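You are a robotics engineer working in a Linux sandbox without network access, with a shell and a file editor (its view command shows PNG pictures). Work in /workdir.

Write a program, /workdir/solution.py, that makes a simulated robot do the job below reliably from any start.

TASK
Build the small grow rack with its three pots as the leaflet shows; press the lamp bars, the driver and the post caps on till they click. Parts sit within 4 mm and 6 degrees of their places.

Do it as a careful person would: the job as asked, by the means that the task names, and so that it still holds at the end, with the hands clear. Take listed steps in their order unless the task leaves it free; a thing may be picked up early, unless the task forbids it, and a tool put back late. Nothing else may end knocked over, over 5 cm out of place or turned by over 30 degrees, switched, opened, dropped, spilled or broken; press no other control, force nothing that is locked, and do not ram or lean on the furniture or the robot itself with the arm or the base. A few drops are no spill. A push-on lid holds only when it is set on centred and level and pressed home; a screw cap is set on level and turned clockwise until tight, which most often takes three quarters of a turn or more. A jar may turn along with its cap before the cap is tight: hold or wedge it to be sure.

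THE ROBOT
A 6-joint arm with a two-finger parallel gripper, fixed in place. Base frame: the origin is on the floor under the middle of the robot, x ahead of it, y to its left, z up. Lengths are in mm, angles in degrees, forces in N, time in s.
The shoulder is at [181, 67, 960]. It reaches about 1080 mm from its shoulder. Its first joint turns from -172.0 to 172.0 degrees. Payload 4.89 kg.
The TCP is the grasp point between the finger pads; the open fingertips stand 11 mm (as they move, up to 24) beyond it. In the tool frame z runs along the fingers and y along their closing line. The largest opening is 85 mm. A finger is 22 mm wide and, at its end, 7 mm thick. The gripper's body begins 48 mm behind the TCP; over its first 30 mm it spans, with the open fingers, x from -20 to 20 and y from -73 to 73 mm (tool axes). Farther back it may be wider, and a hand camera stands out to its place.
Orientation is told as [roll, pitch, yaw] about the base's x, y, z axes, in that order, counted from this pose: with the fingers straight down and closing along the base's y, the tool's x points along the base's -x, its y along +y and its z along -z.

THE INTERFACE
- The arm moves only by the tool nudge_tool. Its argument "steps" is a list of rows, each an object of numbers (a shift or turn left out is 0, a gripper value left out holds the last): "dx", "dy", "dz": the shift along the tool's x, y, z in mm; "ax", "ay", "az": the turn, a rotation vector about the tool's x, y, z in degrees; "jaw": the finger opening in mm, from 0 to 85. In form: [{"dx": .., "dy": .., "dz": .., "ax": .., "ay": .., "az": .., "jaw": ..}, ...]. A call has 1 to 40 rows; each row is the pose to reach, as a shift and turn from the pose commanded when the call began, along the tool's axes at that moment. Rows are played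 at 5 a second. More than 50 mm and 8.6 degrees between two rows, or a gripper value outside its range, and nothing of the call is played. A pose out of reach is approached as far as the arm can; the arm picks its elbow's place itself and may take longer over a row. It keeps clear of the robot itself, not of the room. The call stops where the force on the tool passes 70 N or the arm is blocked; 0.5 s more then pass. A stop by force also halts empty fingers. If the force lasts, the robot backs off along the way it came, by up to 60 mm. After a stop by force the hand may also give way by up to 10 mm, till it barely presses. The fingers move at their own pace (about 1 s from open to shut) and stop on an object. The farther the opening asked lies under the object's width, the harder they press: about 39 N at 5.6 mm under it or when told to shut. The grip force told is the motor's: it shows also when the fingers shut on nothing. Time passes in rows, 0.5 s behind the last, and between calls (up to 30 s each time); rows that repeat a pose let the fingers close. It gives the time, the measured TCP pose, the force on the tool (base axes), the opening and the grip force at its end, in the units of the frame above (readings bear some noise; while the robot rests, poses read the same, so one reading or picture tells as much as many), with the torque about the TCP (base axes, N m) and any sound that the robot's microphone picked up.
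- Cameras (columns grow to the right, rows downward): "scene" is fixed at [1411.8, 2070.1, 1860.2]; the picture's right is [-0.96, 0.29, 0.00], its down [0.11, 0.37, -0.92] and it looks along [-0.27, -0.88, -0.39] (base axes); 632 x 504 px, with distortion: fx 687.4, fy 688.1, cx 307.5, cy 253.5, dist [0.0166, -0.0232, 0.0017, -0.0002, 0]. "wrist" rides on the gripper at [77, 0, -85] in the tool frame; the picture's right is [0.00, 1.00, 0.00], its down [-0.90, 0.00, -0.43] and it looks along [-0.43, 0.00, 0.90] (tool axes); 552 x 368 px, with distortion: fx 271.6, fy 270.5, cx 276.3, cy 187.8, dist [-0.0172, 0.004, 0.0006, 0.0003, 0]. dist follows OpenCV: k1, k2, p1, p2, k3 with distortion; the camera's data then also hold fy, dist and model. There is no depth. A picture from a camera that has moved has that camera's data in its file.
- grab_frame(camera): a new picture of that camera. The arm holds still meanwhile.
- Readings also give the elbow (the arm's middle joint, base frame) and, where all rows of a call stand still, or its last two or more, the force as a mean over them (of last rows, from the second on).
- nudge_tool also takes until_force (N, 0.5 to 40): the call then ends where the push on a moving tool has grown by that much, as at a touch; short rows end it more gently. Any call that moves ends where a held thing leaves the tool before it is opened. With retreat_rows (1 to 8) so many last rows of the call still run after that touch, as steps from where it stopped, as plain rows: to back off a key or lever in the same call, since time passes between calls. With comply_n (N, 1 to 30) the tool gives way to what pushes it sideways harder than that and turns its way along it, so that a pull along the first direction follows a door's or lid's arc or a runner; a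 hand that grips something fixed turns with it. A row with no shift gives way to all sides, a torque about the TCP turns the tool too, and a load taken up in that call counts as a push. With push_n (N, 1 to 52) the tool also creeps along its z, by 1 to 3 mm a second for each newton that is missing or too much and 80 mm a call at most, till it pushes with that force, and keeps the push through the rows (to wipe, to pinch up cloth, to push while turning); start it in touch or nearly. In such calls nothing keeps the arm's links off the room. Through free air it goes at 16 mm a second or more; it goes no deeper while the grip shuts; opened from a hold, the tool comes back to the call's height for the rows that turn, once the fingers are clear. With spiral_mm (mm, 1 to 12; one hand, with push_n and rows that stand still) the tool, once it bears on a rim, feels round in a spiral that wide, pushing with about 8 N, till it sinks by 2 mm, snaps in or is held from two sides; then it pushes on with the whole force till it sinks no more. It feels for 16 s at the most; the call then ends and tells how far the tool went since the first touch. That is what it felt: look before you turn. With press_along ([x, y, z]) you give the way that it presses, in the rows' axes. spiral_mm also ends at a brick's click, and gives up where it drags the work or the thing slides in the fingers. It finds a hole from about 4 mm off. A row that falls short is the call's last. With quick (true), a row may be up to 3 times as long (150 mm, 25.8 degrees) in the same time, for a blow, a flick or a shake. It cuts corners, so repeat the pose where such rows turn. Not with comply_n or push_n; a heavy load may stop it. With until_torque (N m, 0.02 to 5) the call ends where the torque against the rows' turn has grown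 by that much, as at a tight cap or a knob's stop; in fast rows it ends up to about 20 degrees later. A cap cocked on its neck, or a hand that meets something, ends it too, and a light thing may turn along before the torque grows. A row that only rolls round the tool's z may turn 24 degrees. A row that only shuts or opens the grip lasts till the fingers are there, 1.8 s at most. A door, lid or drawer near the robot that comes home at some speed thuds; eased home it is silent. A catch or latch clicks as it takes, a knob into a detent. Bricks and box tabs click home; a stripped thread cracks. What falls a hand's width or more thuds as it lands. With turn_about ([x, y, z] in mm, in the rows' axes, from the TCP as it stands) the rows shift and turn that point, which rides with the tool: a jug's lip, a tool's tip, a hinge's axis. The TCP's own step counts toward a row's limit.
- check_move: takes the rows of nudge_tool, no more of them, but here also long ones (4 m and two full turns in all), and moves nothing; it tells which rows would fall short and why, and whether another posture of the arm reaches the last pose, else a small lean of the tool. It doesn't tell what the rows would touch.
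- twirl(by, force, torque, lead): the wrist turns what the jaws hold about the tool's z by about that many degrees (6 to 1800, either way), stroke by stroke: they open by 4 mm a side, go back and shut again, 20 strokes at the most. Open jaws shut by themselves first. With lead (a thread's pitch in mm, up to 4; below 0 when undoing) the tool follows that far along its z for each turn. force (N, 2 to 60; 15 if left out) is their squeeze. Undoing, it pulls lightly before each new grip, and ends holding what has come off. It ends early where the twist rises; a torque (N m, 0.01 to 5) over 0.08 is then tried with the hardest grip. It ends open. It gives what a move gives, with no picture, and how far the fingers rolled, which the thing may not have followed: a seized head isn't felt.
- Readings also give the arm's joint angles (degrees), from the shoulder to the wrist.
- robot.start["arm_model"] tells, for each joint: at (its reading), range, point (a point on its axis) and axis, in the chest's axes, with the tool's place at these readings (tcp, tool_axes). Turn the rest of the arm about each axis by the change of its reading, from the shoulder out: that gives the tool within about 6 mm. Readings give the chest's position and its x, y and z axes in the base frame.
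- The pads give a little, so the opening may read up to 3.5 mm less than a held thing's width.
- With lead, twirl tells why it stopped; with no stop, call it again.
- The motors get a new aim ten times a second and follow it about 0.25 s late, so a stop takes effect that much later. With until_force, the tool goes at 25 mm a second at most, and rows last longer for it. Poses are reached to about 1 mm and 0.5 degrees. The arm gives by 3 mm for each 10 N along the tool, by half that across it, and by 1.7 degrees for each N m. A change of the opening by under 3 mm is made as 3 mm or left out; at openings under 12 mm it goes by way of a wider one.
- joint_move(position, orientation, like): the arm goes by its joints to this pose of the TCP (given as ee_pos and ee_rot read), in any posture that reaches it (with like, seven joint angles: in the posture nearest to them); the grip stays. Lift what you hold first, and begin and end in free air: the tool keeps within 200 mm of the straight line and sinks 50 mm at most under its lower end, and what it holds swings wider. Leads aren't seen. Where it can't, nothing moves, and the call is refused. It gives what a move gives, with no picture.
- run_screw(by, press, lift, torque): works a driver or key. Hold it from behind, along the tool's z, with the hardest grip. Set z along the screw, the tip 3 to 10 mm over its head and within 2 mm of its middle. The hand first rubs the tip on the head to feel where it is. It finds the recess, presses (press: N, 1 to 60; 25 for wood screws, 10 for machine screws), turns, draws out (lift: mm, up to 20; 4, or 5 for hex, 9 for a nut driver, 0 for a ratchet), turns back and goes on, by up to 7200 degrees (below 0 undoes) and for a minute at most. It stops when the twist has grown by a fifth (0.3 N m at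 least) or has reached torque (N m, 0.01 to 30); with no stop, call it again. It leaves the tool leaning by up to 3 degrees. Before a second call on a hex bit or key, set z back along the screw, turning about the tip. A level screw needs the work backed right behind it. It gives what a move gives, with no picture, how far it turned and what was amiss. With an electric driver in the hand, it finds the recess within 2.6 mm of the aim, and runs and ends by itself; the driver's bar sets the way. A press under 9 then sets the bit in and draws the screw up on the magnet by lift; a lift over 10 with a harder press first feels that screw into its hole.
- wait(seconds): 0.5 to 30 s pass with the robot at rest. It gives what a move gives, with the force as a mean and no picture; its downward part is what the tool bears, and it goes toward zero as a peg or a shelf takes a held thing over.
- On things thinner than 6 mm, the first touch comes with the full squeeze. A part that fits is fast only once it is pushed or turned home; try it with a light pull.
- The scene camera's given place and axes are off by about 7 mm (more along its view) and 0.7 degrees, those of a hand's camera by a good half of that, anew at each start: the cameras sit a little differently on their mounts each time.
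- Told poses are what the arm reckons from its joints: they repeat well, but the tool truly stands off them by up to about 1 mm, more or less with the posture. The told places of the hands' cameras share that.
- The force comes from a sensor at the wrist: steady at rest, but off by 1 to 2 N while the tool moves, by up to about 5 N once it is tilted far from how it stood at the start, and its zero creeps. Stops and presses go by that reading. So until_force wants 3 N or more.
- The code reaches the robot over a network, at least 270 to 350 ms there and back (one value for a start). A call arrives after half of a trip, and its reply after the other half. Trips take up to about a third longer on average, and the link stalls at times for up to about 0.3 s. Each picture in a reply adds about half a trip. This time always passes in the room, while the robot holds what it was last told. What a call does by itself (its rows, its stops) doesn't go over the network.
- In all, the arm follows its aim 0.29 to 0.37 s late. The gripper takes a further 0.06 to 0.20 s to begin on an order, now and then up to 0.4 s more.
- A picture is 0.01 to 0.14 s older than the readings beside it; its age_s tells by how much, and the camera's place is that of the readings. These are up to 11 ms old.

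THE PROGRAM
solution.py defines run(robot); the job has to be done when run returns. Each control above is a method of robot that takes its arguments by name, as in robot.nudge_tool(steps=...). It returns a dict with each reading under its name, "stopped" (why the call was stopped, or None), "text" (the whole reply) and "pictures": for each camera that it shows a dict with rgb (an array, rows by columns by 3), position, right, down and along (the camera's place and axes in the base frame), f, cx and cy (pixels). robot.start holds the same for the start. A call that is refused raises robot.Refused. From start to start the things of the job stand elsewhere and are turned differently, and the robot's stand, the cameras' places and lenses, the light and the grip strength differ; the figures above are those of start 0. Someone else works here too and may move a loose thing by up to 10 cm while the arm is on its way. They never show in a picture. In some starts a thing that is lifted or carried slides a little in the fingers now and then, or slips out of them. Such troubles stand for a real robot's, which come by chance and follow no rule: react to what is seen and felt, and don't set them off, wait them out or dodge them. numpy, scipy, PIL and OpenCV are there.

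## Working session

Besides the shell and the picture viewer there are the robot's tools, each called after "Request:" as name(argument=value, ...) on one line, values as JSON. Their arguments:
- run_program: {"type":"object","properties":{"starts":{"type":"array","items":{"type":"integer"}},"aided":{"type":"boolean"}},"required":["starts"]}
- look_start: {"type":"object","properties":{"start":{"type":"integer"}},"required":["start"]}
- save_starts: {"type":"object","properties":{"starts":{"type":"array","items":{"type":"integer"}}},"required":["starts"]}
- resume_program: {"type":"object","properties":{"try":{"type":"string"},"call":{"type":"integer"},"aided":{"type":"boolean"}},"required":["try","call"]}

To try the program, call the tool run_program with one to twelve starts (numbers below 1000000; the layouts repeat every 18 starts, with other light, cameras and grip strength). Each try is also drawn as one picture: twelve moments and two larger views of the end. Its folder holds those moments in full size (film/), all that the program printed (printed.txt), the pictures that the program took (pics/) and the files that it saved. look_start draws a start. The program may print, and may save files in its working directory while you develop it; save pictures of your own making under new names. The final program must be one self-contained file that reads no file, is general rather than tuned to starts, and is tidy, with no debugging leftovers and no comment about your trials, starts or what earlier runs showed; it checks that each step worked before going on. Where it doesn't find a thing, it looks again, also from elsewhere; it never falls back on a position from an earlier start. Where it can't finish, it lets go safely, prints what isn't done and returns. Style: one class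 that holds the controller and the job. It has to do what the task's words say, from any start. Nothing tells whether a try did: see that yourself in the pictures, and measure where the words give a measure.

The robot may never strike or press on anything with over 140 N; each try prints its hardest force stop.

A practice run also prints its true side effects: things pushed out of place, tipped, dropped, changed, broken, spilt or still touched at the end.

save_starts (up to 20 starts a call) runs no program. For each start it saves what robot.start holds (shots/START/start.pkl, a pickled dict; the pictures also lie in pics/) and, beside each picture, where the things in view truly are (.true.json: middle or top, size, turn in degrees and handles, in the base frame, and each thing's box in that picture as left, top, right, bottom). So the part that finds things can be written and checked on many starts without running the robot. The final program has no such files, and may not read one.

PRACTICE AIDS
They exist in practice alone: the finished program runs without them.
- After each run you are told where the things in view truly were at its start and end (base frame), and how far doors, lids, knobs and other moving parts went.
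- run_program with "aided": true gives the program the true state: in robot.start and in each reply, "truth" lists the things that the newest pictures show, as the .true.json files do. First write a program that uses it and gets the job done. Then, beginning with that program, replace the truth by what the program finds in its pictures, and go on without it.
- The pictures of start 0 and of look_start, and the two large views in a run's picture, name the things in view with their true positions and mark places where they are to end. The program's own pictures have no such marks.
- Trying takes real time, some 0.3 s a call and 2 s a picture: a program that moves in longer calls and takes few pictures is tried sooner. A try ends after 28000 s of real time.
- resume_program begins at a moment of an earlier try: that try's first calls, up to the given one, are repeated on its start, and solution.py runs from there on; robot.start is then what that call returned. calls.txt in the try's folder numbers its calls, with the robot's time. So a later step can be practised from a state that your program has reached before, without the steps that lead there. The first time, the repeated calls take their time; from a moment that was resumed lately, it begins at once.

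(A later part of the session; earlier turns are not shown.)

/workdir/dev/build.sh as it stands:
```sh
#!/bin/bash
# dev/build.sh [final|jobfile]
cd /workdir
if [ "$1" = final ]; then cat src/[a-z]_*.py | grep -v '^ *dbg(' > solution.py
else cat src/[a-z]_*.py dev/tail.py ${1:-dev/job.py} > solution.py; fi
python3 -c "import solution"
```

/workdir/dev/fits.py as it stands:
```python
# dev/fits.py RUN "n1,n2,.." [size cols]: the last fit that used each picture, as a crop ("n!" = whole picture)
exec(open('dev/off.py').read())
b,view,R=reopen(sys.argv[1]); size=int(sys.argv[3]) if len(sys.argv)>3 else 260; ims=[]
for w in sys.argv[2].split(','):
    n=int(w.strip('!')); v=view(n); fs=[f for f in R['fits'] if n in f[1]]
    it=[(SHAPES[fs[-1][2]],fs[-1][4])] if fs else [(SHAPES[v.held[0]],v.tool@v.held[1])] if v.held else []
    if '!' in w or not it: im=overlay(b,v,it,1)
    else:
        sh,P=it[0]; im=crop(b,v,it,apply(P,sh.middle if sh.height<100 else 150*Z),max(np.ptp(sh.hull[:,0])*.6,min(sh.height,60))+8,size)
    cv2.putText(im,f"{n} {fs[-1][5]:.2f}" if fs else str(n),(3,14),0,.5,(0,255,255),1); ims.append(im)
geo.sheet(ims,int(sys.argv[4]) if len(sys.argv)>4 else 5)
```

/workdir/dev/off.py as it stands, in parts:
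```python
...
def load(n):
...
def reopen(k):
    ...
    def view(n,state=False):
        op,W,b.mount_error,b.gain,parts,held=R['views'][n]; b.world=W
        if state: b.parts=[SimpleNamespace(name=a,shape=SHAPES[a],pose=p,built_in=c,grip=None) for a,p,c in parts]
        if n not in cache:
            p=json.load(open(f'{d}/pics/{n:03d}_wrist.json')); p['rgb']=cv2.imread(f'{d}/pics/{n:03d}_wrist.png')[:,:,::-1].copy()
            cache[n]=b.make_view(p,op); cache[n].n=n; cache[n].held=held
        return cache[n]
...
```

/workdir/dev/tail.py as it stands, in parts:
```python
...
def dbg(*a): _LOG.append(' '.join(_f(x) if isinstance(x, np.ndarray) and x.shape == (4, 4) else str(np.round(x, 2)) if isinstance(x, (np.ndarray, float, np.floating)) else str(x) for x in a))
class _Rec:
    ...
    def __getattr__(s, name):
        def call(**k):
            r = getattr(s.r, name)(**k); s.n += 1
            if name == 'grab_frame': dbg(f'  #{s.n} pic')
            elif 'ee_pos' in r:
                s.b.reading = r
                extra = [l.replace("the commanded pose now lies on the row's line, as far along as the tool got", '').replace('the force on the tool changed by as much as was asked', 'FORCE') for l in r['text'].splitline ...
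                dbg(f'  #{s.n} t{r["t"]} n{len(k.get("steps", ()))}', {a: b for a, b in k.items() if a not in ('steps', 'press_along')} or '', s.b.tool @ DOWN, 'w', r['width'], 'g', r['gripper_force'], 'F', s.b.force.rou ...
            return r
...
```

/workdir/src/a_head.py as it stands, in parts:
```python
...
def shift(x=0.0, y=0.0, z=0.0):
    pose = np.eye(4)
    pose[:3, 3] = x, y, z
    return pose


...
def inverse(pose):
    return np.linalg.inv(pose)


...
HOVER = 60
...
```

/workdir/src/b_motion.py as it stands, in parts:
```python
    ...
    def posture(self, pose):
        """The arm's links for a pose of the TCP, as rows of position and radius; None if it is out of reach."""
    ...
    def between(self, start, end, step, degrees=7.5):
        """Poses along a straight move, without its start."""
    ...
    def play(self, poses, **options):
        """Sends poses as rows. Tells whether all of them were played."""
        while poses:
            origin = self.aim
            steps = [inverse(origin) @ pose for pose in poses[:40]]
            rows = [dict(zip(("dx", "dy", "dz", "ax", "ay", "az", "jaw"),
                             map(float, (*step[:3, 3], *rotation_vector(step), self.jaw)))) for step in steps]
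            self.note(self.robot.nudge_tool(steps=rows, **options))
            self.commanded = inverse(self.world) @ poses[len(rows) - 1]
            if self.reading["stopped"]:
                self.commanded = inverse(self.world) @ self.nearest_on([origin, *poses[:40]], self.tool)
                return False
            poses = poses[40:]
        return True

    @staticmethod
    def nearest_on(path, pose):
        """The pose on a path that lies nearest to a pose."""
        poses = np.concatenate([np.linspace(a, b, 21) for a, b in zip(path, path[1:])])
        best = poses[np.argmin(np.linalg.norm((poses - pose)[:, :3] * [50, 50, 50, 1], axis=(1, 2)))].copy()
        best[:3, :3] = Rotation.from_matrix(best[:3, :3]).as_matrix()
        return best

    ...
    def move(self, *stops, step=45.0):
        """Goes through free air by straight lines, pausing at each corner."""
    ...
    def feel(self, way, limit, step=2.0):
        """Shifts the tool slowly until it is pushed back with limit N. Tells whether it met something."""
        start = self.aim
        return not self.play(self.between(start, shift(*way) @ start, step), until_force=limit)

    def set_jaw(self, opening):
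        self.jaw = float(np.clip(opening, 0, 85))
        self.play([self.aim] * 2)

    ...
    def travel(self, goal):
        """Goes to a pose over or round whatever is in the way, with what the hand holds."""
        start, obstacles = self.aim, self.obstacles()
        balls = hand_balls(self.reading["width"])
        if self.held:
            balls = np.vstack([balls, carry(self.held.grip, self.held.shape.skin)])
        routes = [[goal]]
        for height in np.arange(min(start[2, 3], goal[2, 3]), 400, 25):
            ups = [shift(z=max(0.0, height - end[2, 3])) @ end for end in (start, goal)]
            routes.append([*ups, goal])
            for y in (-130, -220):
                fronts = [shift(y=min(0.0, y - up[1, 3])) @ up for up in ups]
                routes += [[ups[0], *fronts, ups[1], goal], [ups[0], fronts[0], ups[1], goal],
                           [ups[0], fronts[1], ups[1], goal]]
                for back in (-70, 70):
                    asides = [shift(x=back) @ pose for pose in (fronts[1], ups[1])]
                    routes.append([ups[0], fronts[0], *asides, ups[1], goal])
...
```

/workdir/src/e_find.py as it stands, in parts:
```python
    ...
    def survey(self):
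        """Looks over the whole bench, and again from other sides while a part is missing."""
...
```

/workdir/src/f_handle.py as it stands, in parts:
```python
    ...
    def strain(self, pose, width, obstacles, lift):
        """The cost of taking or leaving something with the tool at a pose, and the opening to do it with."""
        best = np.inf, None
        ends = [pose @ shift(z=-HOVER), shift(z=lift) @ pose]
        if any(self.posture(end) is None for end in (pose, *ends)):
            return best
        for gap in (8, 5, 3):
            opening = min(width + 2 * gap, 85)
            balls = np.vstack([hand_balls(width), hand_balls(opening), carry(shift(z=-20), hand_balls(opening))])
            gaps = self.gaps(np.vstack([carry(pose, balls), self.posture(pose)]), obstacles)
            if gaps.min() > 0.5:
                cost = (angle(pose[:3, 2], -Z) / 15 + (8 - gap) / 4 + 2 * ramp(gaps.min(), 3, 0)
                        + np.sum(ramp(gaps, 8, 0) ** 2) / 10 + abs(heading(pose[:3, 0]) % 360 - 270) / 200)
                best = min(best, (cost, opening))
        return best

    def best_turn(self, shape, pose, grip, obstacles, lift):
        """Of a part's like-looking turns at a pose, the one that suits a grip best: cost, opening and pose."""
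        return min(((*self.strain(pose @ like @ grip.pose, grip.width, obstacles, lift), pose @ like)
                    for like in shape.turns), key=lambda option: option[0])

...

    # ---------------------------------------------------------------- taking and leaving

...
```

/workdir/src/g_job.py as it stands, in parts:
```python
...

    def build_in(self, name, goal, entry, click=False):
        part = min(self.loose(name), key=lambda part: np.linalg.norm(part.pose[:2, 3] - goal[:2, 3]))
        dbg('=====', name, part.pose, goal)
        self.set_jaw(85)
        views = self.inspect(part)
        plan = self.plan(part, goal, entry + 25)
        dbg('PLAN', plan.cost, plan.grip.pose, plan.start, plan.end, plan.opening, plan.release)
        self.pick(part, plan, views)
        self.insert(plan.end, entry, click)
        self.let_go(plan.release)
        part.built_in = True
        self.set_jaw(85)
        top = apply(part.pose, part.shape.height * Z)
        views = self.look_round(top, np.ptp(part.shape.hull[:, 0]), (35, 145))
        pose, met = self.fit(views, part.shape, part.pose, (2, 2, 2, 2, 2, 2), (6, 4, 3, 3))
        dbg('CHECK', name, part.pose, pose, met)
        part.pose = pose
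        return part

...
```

```bash
cd /workdir && grep -n -A40 '^part frame' runs/011_start3/log.txt | grep -v '^[0-9]*-part' | cut -c1-230 | head -28; python3 dev/fits.py 011 "36,38,42!,46!" 368 2
```

```text
44:part frame [-427.4 -70.7 -1.7|0.0 0.2 148.1]
64-===== tray [456.2 1.3 -0.9|6.3 -0.2 98.6] [0.0 0.0 24.0|0.0 0.0 0.0]
65-  #34 t67.4 n2  [419.8 -135.8 248.8|0.1 7.6 90.0] w 85.1 g 0.0 F [ 0.6  0.5 -0.2] joints allow a turn about the tool's z of
66-  #35 t70.5 n10  [426.8 -19.3 138.7|0.0 -4.6 35.0] w 85.1 g 0.0 F [0.8 0.7 0.5] joints allow a turn about the tool's z of
67-  #36 pic
68-  #37 t75.4 n17  [487.3 -19.4 138.9|0.2 -4.4 145.2] w 85.1 g 0.2 F [0.2 0.9 0.2] joints allow a turn about the tool's z of
69-  #38 pic
70-candidates [455.7 3.3 -3.8|3.6 -1.0 98.9] 0.8 [458.1 -12.5 -4.3|2.8 -0.9 98.9] 0.51
71-PLAN 0.82 [-0.0 -41.0 31.1|180.0 0.0 180.0] [455.7 3.4 -3.8|3.8 -1.0 98.9] [0.0 0.0 24.0|0.0 0.0 0.0] 18.5 18.5
72-  #39 t79.0 n2  [487.3 -19.4 138.9|0.2 -4.4 145.1] w 18.8 g 0.1 F [-0.   0.8  0.2] joints allow a turn about the tool's z of
73-  #40 t81.7 n8  [502.1 9.3 84.0|3.9 -1.0 98.7] w 18.8 g 0.1 F [ 0.5  0.1 -0.1] joints allow a turn about the tool's z of
74-  #41 pic
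75-HOVER tray [455.7 3.4 -3.8|3.8 -1.0 98.9] [455.8 2.7 -3.7|3.8 -1.0 98.8] 0.9
76-  #42 t83.8 n3  [500.4 9.9 62.2|3.9 -1.0 98.8] w 18.8 g 0.1 F [1.1 0.6 0.7] joints allow a turn about the tool's z of
77-  #43 t86.8 n10 {'until_force': 6} [497.8 9.1 23.8|3.9 -1.0 98.8] w 18.8 g 0.1 F [0.6 0.4 0.9] joints allow a turn about the tool's z of
78-  #44 t88.8 n2  [497.7 9.1 24.4|4.1 -1.0 98.8] w 3.3 g 24.3 F [0.4 0.4 3.2] joints allow a turn about the tool's z of
79-  #45 t91.2 n7  [498.3 9.6 63.7|3.8 -1.0 98.8] w 2.6 g 23.4 F [ 0.9  0.4 -1. ] joints allow a turn about the tool's z of
80-  #46 pic
81-GRIP tray [-0.    0.41 -0.76] [-0.04  0.06  0.2 ] 0.93
82-  #47 t93.3 n25  [498.3 9.6 138.4|3.8 -1.1 98.8] w 0.0 g 23.5 F [-0.3  0.7 -0.2] stopped in row 4: the held thing left the tool; the commanded pose is now the measured one joints allow a turn about the tool's z of stopped in ro
83-Traceback (most recent call last):
84-  File "solution.py", line 1161, in runTraceback (most recent call last):
  File "/workdir/dev/fits.py", line 5, in <module>
    n=int(w.strip('!')); v=view(n); fs=[f for f in R['fits'] if n in f[1]]
                           ~~~~^^^
  File "<string>", line 64, in view
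FileNotFoundError: [Errno 2] No such file or directory: '/workdir/runs/011_start3/pics/036_wrist.json'
```

View /workdir/tmp/a.png

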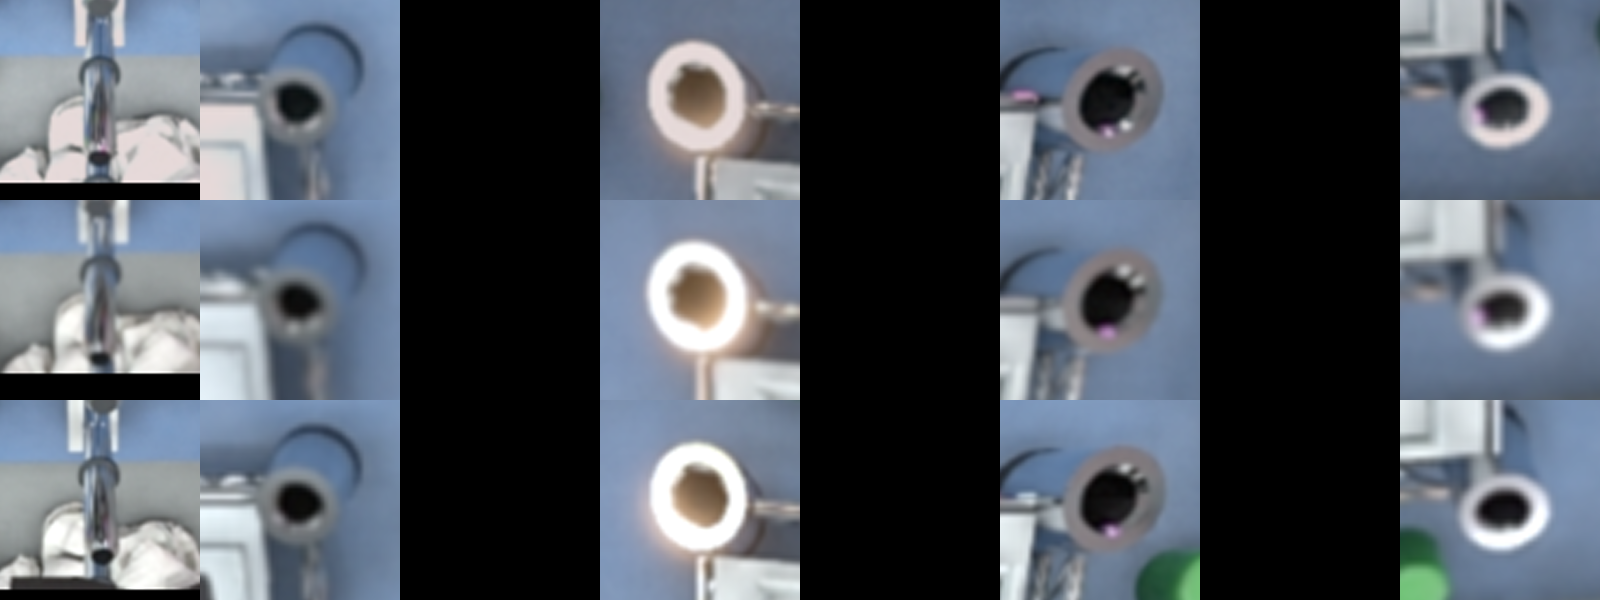

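```bash
cd /workdir && ls runs/011_start3/pics | grep png | tr '\n' ' '; grep ' pic' runs/011_start3/log.txt | tr -d '\n'; ls runs/011_start3/film; python3 - <<'E'
import pickle
E
grep '#47' runs/011_start3/log.txt
```

```text
000_scene.png 000_wrist.png 002_wrist.png 005_wrist.png 007_wrist.png 010_wrist.png 012_wrist.png 015_wrist.png 017_wrist.png 020_wrist.png 022_wrist.png 032_wrist.png 034_wrist.png 037_wrist.png 039_wrist.png 042_wrist.png 046_wrist.png 049_wrist.png 053_wrist.png 059_wrist.png   #2 pic  #4 pic  #6 pic  #8 pic  #10 pic  #12 pic  #14 pic  #16 pic  #18 pic  #25 pic  #27 pic  #29 pic  #31 pic  #33 pic  #36 pic  #38 pic  #41 pic  #46 pic00_0s.png
01_5s.png
02_20s.png
03_28s.png
04_35s.png
05_50s.png
06_56s.png
07_67s.png
08_75s.png
09_82s.png
10_93s.png
11_93s.png
  #47 t93.3 n25  [498.3 9.6 138.4|3.8 -1.1 98.8] w 0.0 g 23.5 F [-0.3  0.7 -0.2] stopped in row 4: the held thing left the tool; the commanded pose is now the measured one joints allow a turn about the tool's z of stopped in row 4
```

```bash
cd /workdir && python3 - <<'E'
s=open('dev/off.py').read()
s=s.replace("""p=json.load(open(f'{d}/pics/{n:03d}_wrist.json')); p['rgb']=cv2.imread(f'{d}/pics/{n:03d}_wrist.png')[:,:,::-1].copy()""","""f=sorted(glob.glob(d+'/pics/*_wrist.json'),key=lambda f:int(f.split('/')[-1].split('_')[0]))[1+sorted(R['views']).index(n)]
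            p=json.load(open(f)); p['rgb']=cv2.imread(f[:-4]+'png')[:,:,::-1].copy()""")
open('dev/off.py','w').write(s)
s=open('dev/tail.py').read()
s=s.replace("'joint', 'elbow'","'joint', 'elbow'").replace(", *[x for x in r if x not in s.start and x != 'mean force'])",")").replace("'chest', 'mean'))]","'chest', 'mean', 'joints allow'))]")
open('dev/tail.py','w').write(s)
E
python3 dev/fits.py 011 "36,38,41!,46!" 368 2
```

```text
(no output)
```

View /workdir/tmp/a.png

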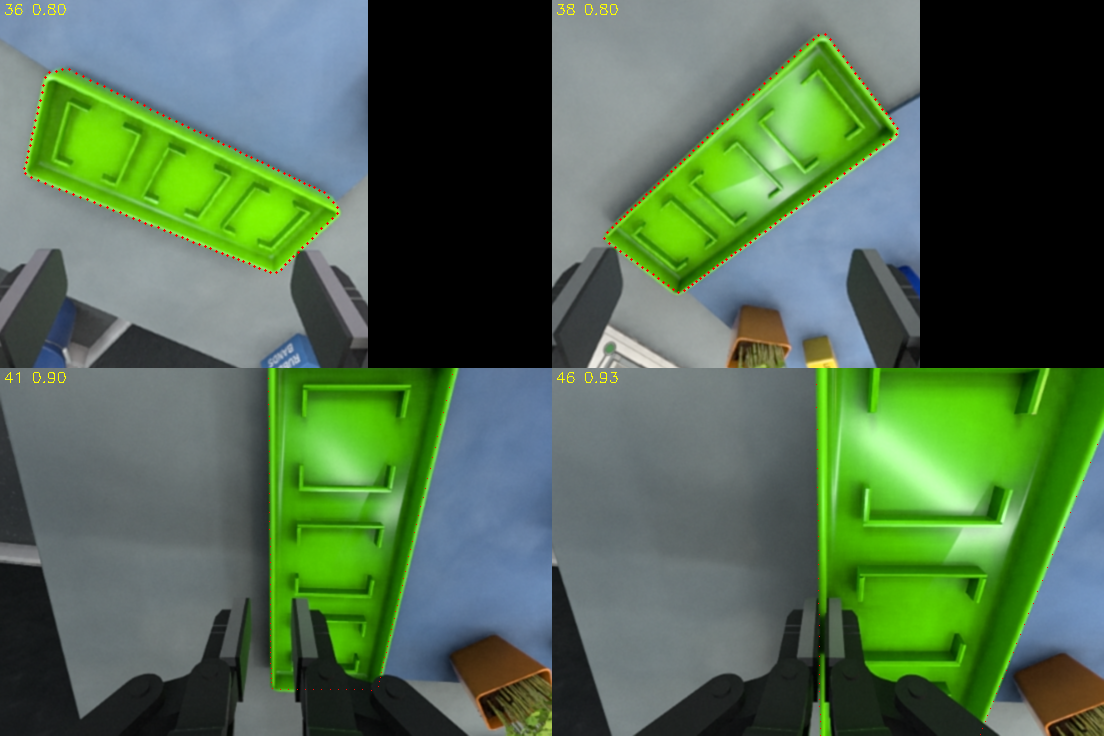

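```bash
cd /workdir && python3 - <<'E'
s=open('/workdir/src/b_motion.py').read()
s=s.replace('''            if self.reading["stopped"]:
                self.commanded = inverse(self.world) @ self.nearest_on([origin, *poses[:40]], self.tool)
                return False
''','''            if self.reading["stopped"]:
                on_line = "row's line" in self.reading["stopped"]
                self.commanded = inverse(self.world) @ (self.nearest_on([origin, *poses[:40]], self.tool)
                                                        if on_line else self.tool)
                return False
''')
s=s.replace('''        return not self.play(self.between(start, shift(*way) @ start, step), until_force=limit)
''','''        if self.play(self.between(start, shift(*way) @ start, step), until_force=limit):
            return False
        if "as much as was asked" not in self.reading["stopped"]:
            raise self.Failed(f"the arm stopped: {self.reading['stopped']}")
        return True
''')
s=s.replace('''        routes = [[goal]]
        for height in np.arange(min(start[2, 3], goal[2, 3]), 400, 25):
''','''        tallest = max([0] + [part.shape.hull[:, 2].max() for part in self.parts
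                             if not (part.built_in or part is self.held or part.name == "post")])
        lowest = tallest + 10 + max(np.max(balls[:, 3] - balls[:, :3] @ end[2, :3]) for end in (start, goal))
        lower_end = min(start[2, 3], goal[2, 3])
        routes = [[goal]] if lower_end > lowest or np.linalg.norm((goal - start)[:2, 3]) < 30 else []
        for height in np.arange(max(lowest, lower_end), 400, 25):
''')
open('/workdir/src/b_motion.py','w').write(s)

s=open('/workdir/src/f_handle.py').read()
a=s.index('    def best_turn'); b=s.index('    # ---------------------------------------------------------------- taking')
s=s[:a]+'''    def best_turn(self, shape, poses, grip, obstacles, lift):
        """Of some poses of a part and their like-looking turns, the best for a grip: cost, opening and pose."""
        options = [pose @ like for pose in poses for like in shape.turns]
        return min(((*self.strain(pose @ grip.pose, grip.width, obstacles, lift), pose) for pose in options),
                   key=lambda option: option[0])

    def plan(self, part, grips, goals, lift):
        """The best grip that takes a part from where it is to one of some goals, or None."""
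        obstacles, best = self.obstacles([part]), None
        for grip in sorted(grips, key=lambda grip: grip.cost):
            if best and best.cost < grip.cost:
                break
            cost, opening, start = self.best_turn(part.shape, [part.pose], grip, obstacles, 40)
            if cost < np.inf:
                more, release, end = self.best_turn(part.shape, goals, grip, obstacles, lift)
                if grip.cost + cost + more < (best.cost if best else np.inf):
                    best = SimpleNamespace(cost=grip.cost + cost + more, grip=grip, start=start, opening=opening,
                                           end=end, release=release)
        return best

'''+s[b:]
s=s.replace('''        best = np.inf, None
        ends = [pose @ shift(z=-HOVER), shift(z=lift) @ pose]
        if any(self.posture(end) is None for end in (pose, *ends)):
            return best
''','''        best = np.inf, None
        if pose[2, 2] > -0.4 or any(self.posture(end) is None
                                    for end in (pose, pose @ shift(z=-HOVER), shift(z=lift) @ pose)):
            return best
''')
open('/workdir/src/f_handle.py','w').write(s)

s=open('/workdir/src/g_job.py').read()
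s=s.replace('''    def build_in(self, name, goal, entry, click=False):
''','''    def recover(self):
        self.held = None
        self.set_jaw(self.reading["width"] + 10)
        self.move(shift(z=40) @ self.aim)
        self.survey()

    def build_in(self, name, *args):
        for _ in range(4):
            try:
                return self.try_build_in(name, *args)
            except self.Failed as trouble:
                dbg('TROUBLE', trouble); print(name, trouble)
                self.recover()
        raise self.Failed(name)

    def try_build_in(self, name, goal, entry, click=False):
''').replace("self.plan(part, goal, entry + 25)","self.plan(part, part.shape.grips, [goal], entry + 25)")
open('/workdir/src/g_job.py','w').write(s)
E
dev/build.sh
```

```text
(no output)
```

Request:
run_program(starts=[3])

```text
start 3: the program ran to its end; ended at 1036 s after 454 calls; force stops 0; side effects: none; picture: runs/012_start3/film.png
truly, at the start (base frame, mm): drip tray middle [363.0, -557.0, 756.0], turned -36.0 degrees; kale pot middle [528.0, -507.0, 780.0], turned 86.0 degrees; shiso pot middle [309.0, -366.0, 780.0], turned 159.0 degrees; radish pot middle [452.0, -385.0, 780.0], turned -137.0 degrees; chrome post middle [746.0, 11.0, 835.0], turned -135.0 degrees; tapered collar middle [412.0, -253.0, 758.0], turned -135.0 degrees; chrome post middle [792.0, -35.0, 835.0], turned -135.0 degrees; tapered collar middle [445.0, -223.0, 758.0], turned 59.0 degrees; chrome post middle [838.0, -81.0, 835.0], turned -135.0 degrees; tapered collar middle [496.0, -338.0, 758.0], turned -135.0 degrees; chrome post middle [884.0, -127.0, 835.0], turned -135.0 degrees; tapered collar middle [385.0, -347.0, 758.0], turned 24.0 degrees;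 lamp frame middle [940.0, 119.0, 760.0], turned 13.0 degrees; lamp bar middle [594.0, -141.0, 763.0], turned -135.0 degrees; lamp bar middle [555.0, -103.0, 763.0], turned -135.0 degrees; clip-on driver middle [573.0, -421.0, 762.0], turned 30.0 degrees
truly, at the end (base frame, mm): drip tray middle [642.0, -209.0, 783.0], turned -114.0 degrees; kale pot middle [670.0, -143.0, 809.0], turned 65.0 degrees; shiso pot middle [643.0, -209.0, 808.0], turned 66.0 degrees; radish pot middle [613.0, -275.0, 808.0], turned 154.0 degrees; chrome post middle [638.0, -61.0, 843.0], turned -109.0 degrees; tapered collar middle [749.0, -76.0, 760.0], turned 46.0 degrees; chrome post middle [530.0, -308.0, 842.0], turned -114.0 degrees; tapered collar middle [530.0, -309.0, 902.0], turned 86.0 degrees; chrome post middle [887.0, -262.0, 756.0], turned -146.0 degrees; chrome post middle [725.0, -355.0, 763.0], turned 27.0 degrees; tapered collar middle [638.0, -61.0, 903.0], turned 69.0 degrees; lamp frame middle [693.0, -257.0, 818.0], turned -129.0 degrees; lamp bar middle [575.0, -130.0, 763.0], turned -117.0 degrees; lamp bar middle [545.0, -97.0, 763.0], turned -124.0 degrees; clip-on driver middle [573.0, -421.0, 762.0], turned 30.0 degrees; post cap middle [502.0, -243.0, 756.0], turned 31.0 degrees
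bar the bar isn't where it was seen
bar the fingers met something on their way to the bar
bar the fingers met something on their way to the bar
bar the fingers met something on their way to the bar
ne 1195, in job
    b.build()
    ~~~~~~~^^
  File "solution.py", line 1151, in build
    self.build_in("bar", level @ shift(0, y, 19), 6, True)
    ~~~~~~~~~~~~~^^^^^^^^^^^^^^^^^^^^^^^^^^^^^^^^^^^^^^^^^
  File "solution.py", line 1117, in build_in
    raise self.Failed(name)
<run_path>.Failed: bar
```

```bash
cd /workdir && grep -E '^(=====|GRIP|DOWN|SPIRAL|PRESS|CHECK|TROUBLE)' runs/012_start3/log.txt | cut -c1-150 | head -60
```

```text
===== tray [455.9 1.3 -1.5|6.3 -0.2 98.6] [0.0 0.0 24.0|0.0 0.0 0.0]
GRIP tray [-0.    0.37 -1.11] [-0.17  0.03  0.13] 0.91
GRIP tray [-0.02  0.24  0.09] [ 0.16 -0.03  0.25] 0.35
DOWN tray [-0.3 -0.1 4.8|-0.2 0.0 0.2]
SPIRAL tray [-0.5 0.1 4.4|0.2 0.5 -1.5]
DOWN tray [-0.8 0.2 4.4|0.2 0.5 -1.1]
CHECK tray [-0.8 0.2 28.4|0.2 0.5 -1.1] [-0.5 -0.5 23.3|1.1 0.1 -0.8] 0.92
===== kale pot [305.1 82.9 2.2|0.3 -0.7 38.8] [-74.0 0.0 26.0|0.0 0.0 0.0]
GRIP kale pot [ 1.23 -0.26  1.29] [0.6  1.96 0.29] 0.5
GRIP kale pot [1.48 0.22 1.33] [-0.02  1.72  0.07] 0.12
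DOWN kale pot [0.6 -0.0 3.5|0.0 -0.4 0.1]
SPIRAL kale pot [0.8 -2.7 3.1|0.0 -0.9 -2.0]
DOWN kale pot [0.7 -2.7 3.2|0.0 -1.0 -1.9]
CHECK kale pot [-71.3 0.7 29.2|0.0 -1.0 88.1] [-72.1 0.5 27.5|0.8 -1.6 88.1] 0.33
===== shiso pot [360.6 -171.6 -2.6|-0.4 0.1 24.1] [0.0 0.0 26.0|0.0 0.0 0.0]
GRIP shiso pot [-0.63 -0.08  0.07] [0.31 0.06 0.01] 0.33
GRIP shiso pot [-0.52  0.19 -0.13] [ 0.18 -0.07 -0.05] 0.09
DOWN shiso pot [0.1 -1.5 2.0|-0.4 0.0 -0.0]
CHECK shiso pot [0.1 -1.5 28.0|-0.4 0.0 -0.0] [-0.6 0.3 28.3|3.0 0.8 0.1] 0.33
===== radish pot [273.6 -57.5 2.2|0.1 -0.3 -4.8] [74.0 0.0 26.0|0.0 0.0 0.0]
GRIP radish pot [ 0.    0.35 -0.13] [-0.16  0.19  0.01] 0.55
GRIP radish pot [-0.78  0.13 -0.17] [-0.09 -0.26  0.04] 0.05
DOWN radish pot [-0.6 -2.1 2.1|-0.4 0.1 -0.2]
CHECK radish pot [73.4 -2.1 28.1|-0.4 0.1 -0.2] [72.6 0.1 28.4|3.0 0.5 -0.1] 0.25
===== post [-215.8 60.8 0.4|-1.2 0.0 -0.1] [135.0 62.0 4.0|0.0 0.0 0.0]
GRIP post [ 1.19 -0.39  0.94] [ 0.2  -0.15 -0.01] 0.92
GRIP post [ 0.75 -0.88  1.38] [ 0.26 -0.12 -0.05] 0.9
DOWN post [-1.9 -0.2 28.3|-0.2 0.3 -0.1]
SPIRAL post [-0.9 0.0 27.3|0.1 0.3 -0.7]
DOWN post [-0.2 0.4 27.3|0.1 0.2 -0.1]
CHECK post [134.6 61.8 31.3|0.1 0.2 89.9] [135.6 62.3 30.4|-0.1 -0.6 89.9] 0.26
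===== post [-214.0 -66.1 0.5|-0.2 0.1 -0.2] [135.0 -62.0 4.0|0.0 0.0 0.0]
GRIP post [0.12 0.76 0.32] [-0.14 -0.53  0.02] 0.93
GRIP post [0.35 1.   0.44] [-0.26  0.37  0.02] 0.93
DOWN post [-0.4 -1.3 2.6|-0.2 0.0 0.9]
CHECK post [136.3 -62.4 6.6|-0.2 0.0 90.9] [135.8 -61.6 4.2|0.0 0.2 91.0] 0.76
===== post [-217.7 2.9 0.6|1.8 1.7 0.8] [-135.0 62.0 4.0|0.0 0.0 0.0]
GRIP post [ 3.14 -0.89  0.4 ] [ 0.33  0.88 -0.01] 0.94
GRIP post [ 2.41 -0.48  1.66] [ 0.38  1.15 -0.02] 0.85
DOWN post [-3.4 -0.0 28.3|-0.2 -0.2 0.5]
SPIRAL post [-3.7 0.6 27.4|-0.1 0.1 0.1]
DOWN post [-3.0 1.1 27.2|0.0 -0.1 0.7]
CHECK post [-136.1 59.0 31.2|0.0 -0.1 90.7] [-134.3 61.0 30.0|-0.8 -1.5 90.8] 0.25
===== post [-212.0 -130.4 1.9|0.2 -0.7 1.4] [-135.0 -62.0 4.0|0.0 0.0 0.0]
GRIP post [0.54 0.74 1.43] [-0.09 -0.49 -0.01] 0.91
GRIP post [ 0.95  0.21 -0.87] [-0.14 -0.02  0.02] 0.85
DOWN post [0.2 -0.7 4.0|0.1 -0.2 0.4]
SPIRAL post [0.1 -0.2 3.0|0.1 -0.1 0.3]
DOWN post [0.6 0.3 2.8|0.2 0.0 0.3]
CHECK post [-135.3 -61.4 6.8|0.2 0.0 90.3] [-133.2 -63.5 6.3|-0.8 0.4 90.3] 0.8
===== collar [208.9 -59.9 0.2|0.1 0.1 0.2] [135.3 60.9 167.4|-0.1 -0.6 89.9]
GRIP collar [0.07 0.12 0.51] [ 0.01 -0.19 -0.  ] 1.0
GRIP collar [0.01 0.11 0.64] [ 0.02 -0.25 -0.  ] 1.0
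DOWN collar [0.9 0.5 -7.2|-0.2 0.3 0.1]
CHECK collar [134.7 61.9 160.2|-0.3 -0.3 90.0] [134.7 61.9 160.2|-0.3 -0.3 90.0] 0.0
===== collar [163.4 -176.3 0.3|-0.2 -0.3 -0.4] [135.8 -61.0 141.2|0.0 0.2 91.0]
GRIP collar [-0.25  0.13  0.41] [-0.06 -0.26 -0.  ] 1.0
GRIP collar [-0.07  0.18  0.26] [-0.09 -0.21  0.01] 0.74
DOWN collar [1.6 -0.2 1.6|-0.2 0.1 0.3]
CHECK collar [136.0 -59.4 142.8|-0.2 0.3 91.3] [135.8 -60.8 143.3|0.3 0.5 91.3] 0.7
```

View /workdir/runs/012_start3/film.png

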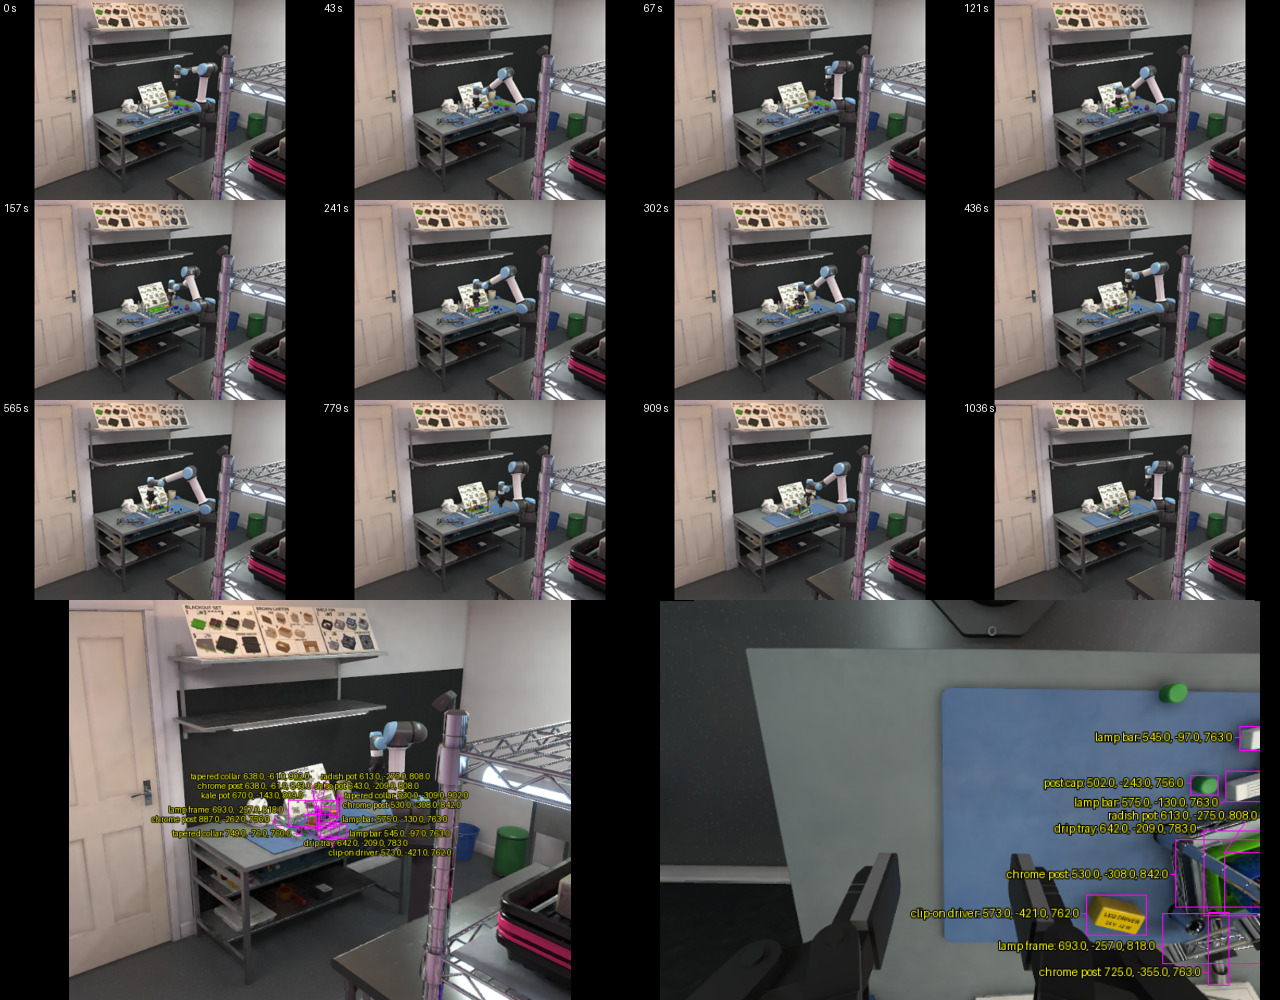

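```bash
cd /workdir; awk '/^===== post/{k++} k==1||k==3' runs/012_start3/log.txt | grep -v ' pic' | cut -c1-330 | sed -n '5,22p;33,47p'; grep -B1 '^GRIP' runs/012_start3/log.txt | grep pic | tr -d '\n'
```

```text
PLAN 0.02 [-0.0 0.0 167.1|180.0 0.0 180.0] [-215.5 64.8 0.2|-0.2 -0.2 89.9] [135.0 62.0 4.0|0.0 0.0 90.0] 28 28
  #143 t330.0 n2  [-223.3 67.8 211.5|0.4 -4.1 150.1] w 27.7 g 0.1 F [0.4 1.3 0.3]
  #144 t333.1 n10  [-216.4 64.0 225.7|-0.1 0.1 89.9] w 27.7 g 0.1 F [0.4 0.9 0.4]
HOVER post [-215.5 64.8 0.2|-0.2 -0.2 89.9] [-214.9 63.6 0.1|-0.2 -0.2 89.9] 0.76
  #146 t335.2 n3  [-216.1 63.6 204.5|-0.1 0.1 89.9] w 27.7 g 0.0 F [ 0.8  0.5 -0.7]
  #147 t338.2 n10 {'until_force': 6} [-216.2 63.0 166.2|-0.1 0.1 89.9] w 27.7 g 0.0 F [0.2 1.3 0.9]
  #148 t340.0 n2  [-216.3 62.9 166.4|-0.1 0.1 89.9] w 12.9 g 29.2 F [0.4 1.4 1. ]
  #149 t342.4 n7  [-216.2 63.0 206.1|-0.1 0.1 89.9] w 12.9 g 29.2 F [ 0.5  0.9 -0.4]
GRIP post [ 1.19 -0.39  0.94] [ 0.2  -0.15 -0.01] 0.92
  #151 t347.4 n17  [134.8 59.4 223.4|-0.2 0.3 89.9] w 12.9 g 28.8 F [ 0.8  0.9 -0.1]
GRIP post [ 0.75 -0.88  1.38] [ 0.26 -0.12 -0.05] 0.9
  #153 t349.7 n4  [134.6 58.6 203.6|-0.2 0.3 89.9] w 12.9 g 29.0 F [ 0.2  0.6 -0.8]
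  #155 t352.5 n28 {'until_force': 6} [134.6 58.7 198.5|-0.2 0.3 89.9] w 12.9 g 28.9 F [0.8 1.3 0.2] stopped in row 7: FORCE; 
DOWN post [-1.9 -0.2 28.3|-0.2 0.3 -0.1]
  #156 t370.1 n2 {'push_n': 12, 'spiral_mm': 4} [135.2 59.8 197.5|0.1 0.3 89.3] w 12.9 g 28.7 F [0.7 1.4 6.1] the tool went since the first touch: [0.4, -1.0, -1.0]
SPIRAL post [-0.9 0.0 27.3|0.1 0.3 -0.7]
  #157 t371.8 n21 {'until_force': 6} [134.9 60.2 197.5|0.1 0.2 89.9] w 12.9 g 28.6 F [1.1 1.2 1.3] stopped in row 4: FORCE; 
DOWN post [-0.2 0.4 27.3|0.1 0.2 -0.1]
PLAN 0.15 [-0.0 0.0 167.1|180.0 0.0 180.0] [-219.5 1.7 0.5|1.9 -1.2 90.8] [-135.0 62.0 4.0|0.0 0.0 90.0] 28 28
  #195 t455.5 n2  [-219.8 -2.9 211.4|0.1 -4.4 150.6] w 28.4 g 0.1 F [0.5 1.3 0.3]
  #196 t458.5 n10  [-211.3 -7.4 226.3|1.7 -1.2 91.4] w 28.4 g 0.0 F [0.2 0.5 0.6]
HOVER post [-219.5 1.7 0.5|1.9 -1.2 90.8] [-219.4 1.8 0.5|1.9 -1.2 90.8] 0.55
  #198 t460.7 n3  [-212.6 -7.4 204.2|1.7 -1.2 91.4] w 28.4 g 0.1 F [0.9 0.4 0.3]
  #199 t463.6 n10 {'until_force': 6} [-213.3 -6.9 166.1|1.7 -1.2 91.4] w 28.4 g 0.0 F [0.4 0.9 0.2]
  #200 t465.7 n2  [-213.0 -7.0 166.1|1.4 -1.2 91.4] w 12.9 g 28.8 F [1.1 1.6 0.8]
  #201 t468.0 n7  [-213.2 -6.5 206.1|1.7 -1.2 91.4] w 12.9 g 28.9 F [ 1.2  0.4 -0.5]
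GRIP post [ 3.14 -0.89  0.4 ] [ 0.33  0.88 -0.01] 0.94
  #203 t470.5 n5  [-135.6 52.6 222.3|-0.3 -0.1 90.5] w 12.9 g 28.6 F [ 0.5  0.9 -0.9]
GRIP post [ 2.41 -0.48  1.66] [ 0.38  1.15 -0.02] 0.85
  #205 t472.9 n4  [-134.8 51.9 202.7|-0.2 -0.1 90.5] w 12.9 g 28.6 F [1.1 1.1 0.1]
  #207 t475.7 n28 {'until_force': 6} [-135.5 52.6 198.1|-0.2 -0.2 90.5] w 12.9 g 28.4 F [ 0.2  1.2 -0. ] stopped in row 7: FORCE; 
DOWN post [-3.4 -0.0 28.3|-0.2 -0.2 0.5]
  #208 t493.3 n2 {'push_n': 12, 'spiral_mm': 4} [-135.8 53.2 197.2|-0.1 0.1 90.1] w 12.9 g 29.2 F [2.  0.7 7. ] the tool went since the first touch: [0.4, -0.2, -1.0]
  #46 pic  #48 pic  #73 pic  #75 pic  #100 pic  #102 pic  #125 pic  #127 pic  #150 pic  #152 pic  #177 pic  #179 pic  #202 pic  #204 pic  #229 pic  #231 pic  #256 pic  #258 pic  #281 pic  #283 pic  #306 pic  #308 pic  #331 pic  #333 pic  #356 pic  #358 pic
```

```bash
cd /workdir && python3 dev/fits.py 012 "48!,73!,100!,127!,179!,283!" 368 2; grep -E '^(=====|GRIP|DOWN|SPIRAL|PRESS|CHECK|TROUBLE)' runs/012_start3/log.txt | cut -c1-150 | sed -n 66,76p
```

```text
===== collar [293.4 -131.8 0.7|0.5 0.2 0.4] [-135.2 -62.7 143.3|-0.8 0.4 90.3]
GRIP collar [0.16 0.16 0.49] [ 0.05 -0.11 -0.02] 1.0
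GRIP collar [0.33 0.15 1.11] [-0.06 -0.4   0.01] 0.84
DOWN collar [0.2 0.7 0.3|0.1 -0.4 0.2]
CHECK collar [-135.9 -62.4 143.6|-0.7 0.0 90.6] [-134.5 -62.5 143.2|-0.3 -0.5 90.6] 0.78
===== frame [-427.5 -70.6 -1.3|0.1 0.2 148.1] [0.0 0.0 144.5|0.0 0.0 0.0]
GRIP frame [0.04 0.28 0.08] [ 0.   -0.79  0.12] 0.8
GRIP frame [ 1.54 -0.24 -1.46] [-0.2   5.23 -0.07] 0.13
DOWN frame [-0.3 0.7 -7.2|-0.0 -0.1 0.5]
CHECK frame [-0.3 0.7 137.3|-0.0 -0.1 0.5] [1.1 2.3 133.6|1.3 -1.3 0.3] 0.2
===== bar [0.8 -127.2 6.4|9.6 -0.0 -0.0] [0.5 37.8 153.4|1.3 -1.3 0.3]
```

View /workdir/tmp/a.png

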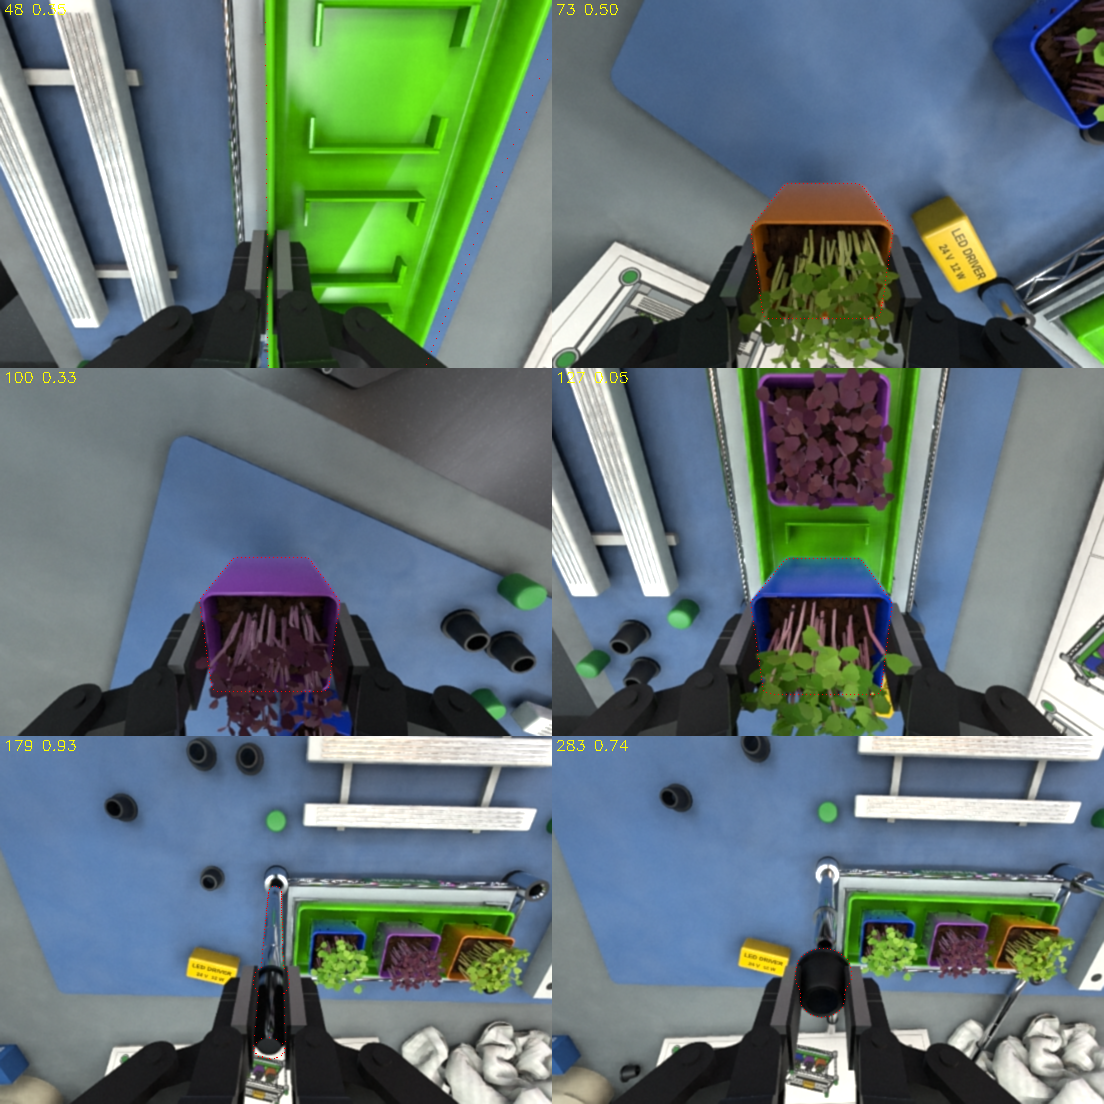

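```bash
cd /workdir && grep -E '^  #(4[3-9]|5[0-5]|35[4-9]|36[0-2]) ' runs/012_start3/log.txt | grep -v pic | cut -c1-170; grep -E '^  #(69|70|71|72|74|78) ' runs/012_start3/log.txt | cut -c1-150;  python3 dev/fits.py 012 "356!,358!" 368 2
```

```text
  #43 t87.0 n10 {'until_force': 6} [498.4 9.3 24.2|4.2 -1.0 98.9] w 18.8 g 0.1 F [0.4 0.2 0.6]
  #44 t89.0 n2  [498.0 8.4 24.8|4.4 -0.9 98.9] w 3.3 g 24.0 F [-0.4  0.6  2.6]
  #45 t91.5 n7  [498.2 8.3 64.0|4.1 -1.0 98.9] w 2.6 g 23.8 F [ 1.   1.  -0.8]
  #47 t98.1 n25  [-0.7 -41.0 86.9|-0.3 0.2 0.2] w 2.6 g 24.2 F [ 0.1  0.7 -0.5]
  #49 t100.4 n4  [-0.7 -41.1 66.8|-0.3 0.2 0.2] w 2.6 g 24.0 F [1.3 0.1 0.1]
  #51 t103.5 n13 {'until_force': 6} [-0.7 -41.0 60.6|-0.2 0.0 0.2] w 2.6 g 24.6 F [0.3 0.3 0.8] stopped in row 8: FORCE; 
  #52 t121.1 n2 {'push_n': 12, 'spiral_mm': 4} [-1.9 -41.0 60.0|0.2 0.5 -1.5] w 3.3 g 24.8 F [7.4 5.2 6.2] the tool went since the first touch: [0.8, 0.8, -0.6]
  #53 t122.7 n6 {'until_force': 6} [-1.9 -40.9 60.0|0.2 0.5 -1.1] w 3.3 g 24.7 F [2.  1.6 1. ] stopped in row 4: FORCE; 
  #54 t124.3 n2  [-1.9 -40.9 60.0|0.2 0.5 -1.6] w 18.8 g 0.0 F [1.  1.  0.5]
  #55 t126.3 n5  [-1.6 -41.3 119.4|0.2 0.5 -1.6] w 18.8 g 0.1 F [ 0.1  1.5 -0. ]
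  #354 t832.2 n2  [-427.7 -72.3 26.5|0.0 0.3 148.4] w 37.0 g 29.1 F [ 3.2 -2.2  3.8]
  #355 t834.6 n7  [-427.5 -72.5 65.7|0.0 0.3 148.4] w 37.0 g 28.6 F [ 1.   0.7 -3.2]
  #357 t844.5 n38  [-2.0 0.5 232.3|-0.0 -0.1 0.5] w 37.0 g 28.6 F [ 1.3  1.4 -2.1]
  #359 t846.9 n4  [-2.1 0.8 212.5|-0.0 -0.1 0.5] w 37.0 g 29.2 F [ 1.2  0.9 -2.7]
  #361 t854.8 n32 {'until_force': 6} [-1.8 0.7 164.7|-0.0 -0.1 0.5] w 37.0 g 29.2 F [ 1.3  0.4 -1.8]
  #362 t856.6 n2  [-1.9 0.6 164.8|-0.0 -0.1 0.5] w 52.8 g 0.0 F [1.2 0.8 1. ]
  #69 t153.7 n3  [304.9 82.4 83.8|0.2 -1.9 131.1] w 68.0 g 0.0 F [1.4 1.  0.7]
  #70 t156.8 n10 {'until_force': 6} [304.5 83.6 45.8|0.2 -1.9 131.1] w 68.0 g 0.1 F [0.5 1.6 1.1]
  #71 t159.2 n2  [304.1 83.7 46.2|0.0 -1.6 131.1] w 51.5 g 28.6 F [0.8 1.  0.4]
  #72 t161.7 n7  [304.0 83.4 86.2|0.1 -1.6 131.1] w 51.5 g 28.4 F [ 0.5  1.6 -0.1]
  #74 t167.0 n19  [-73.9 0.1 115.3|0.2 -0.1 90.1] w 51.5 g 28.5 F [ 0.5  1.5 -0.6]
  #78 t174.6 n22 {'until_force': 6} [-74.0 0.4 74.6|0.0 -0.4 90.1] w 51.5 g 28.7 F [0.3 1.3 1.5] stopped in row 19: FORCE; 
```

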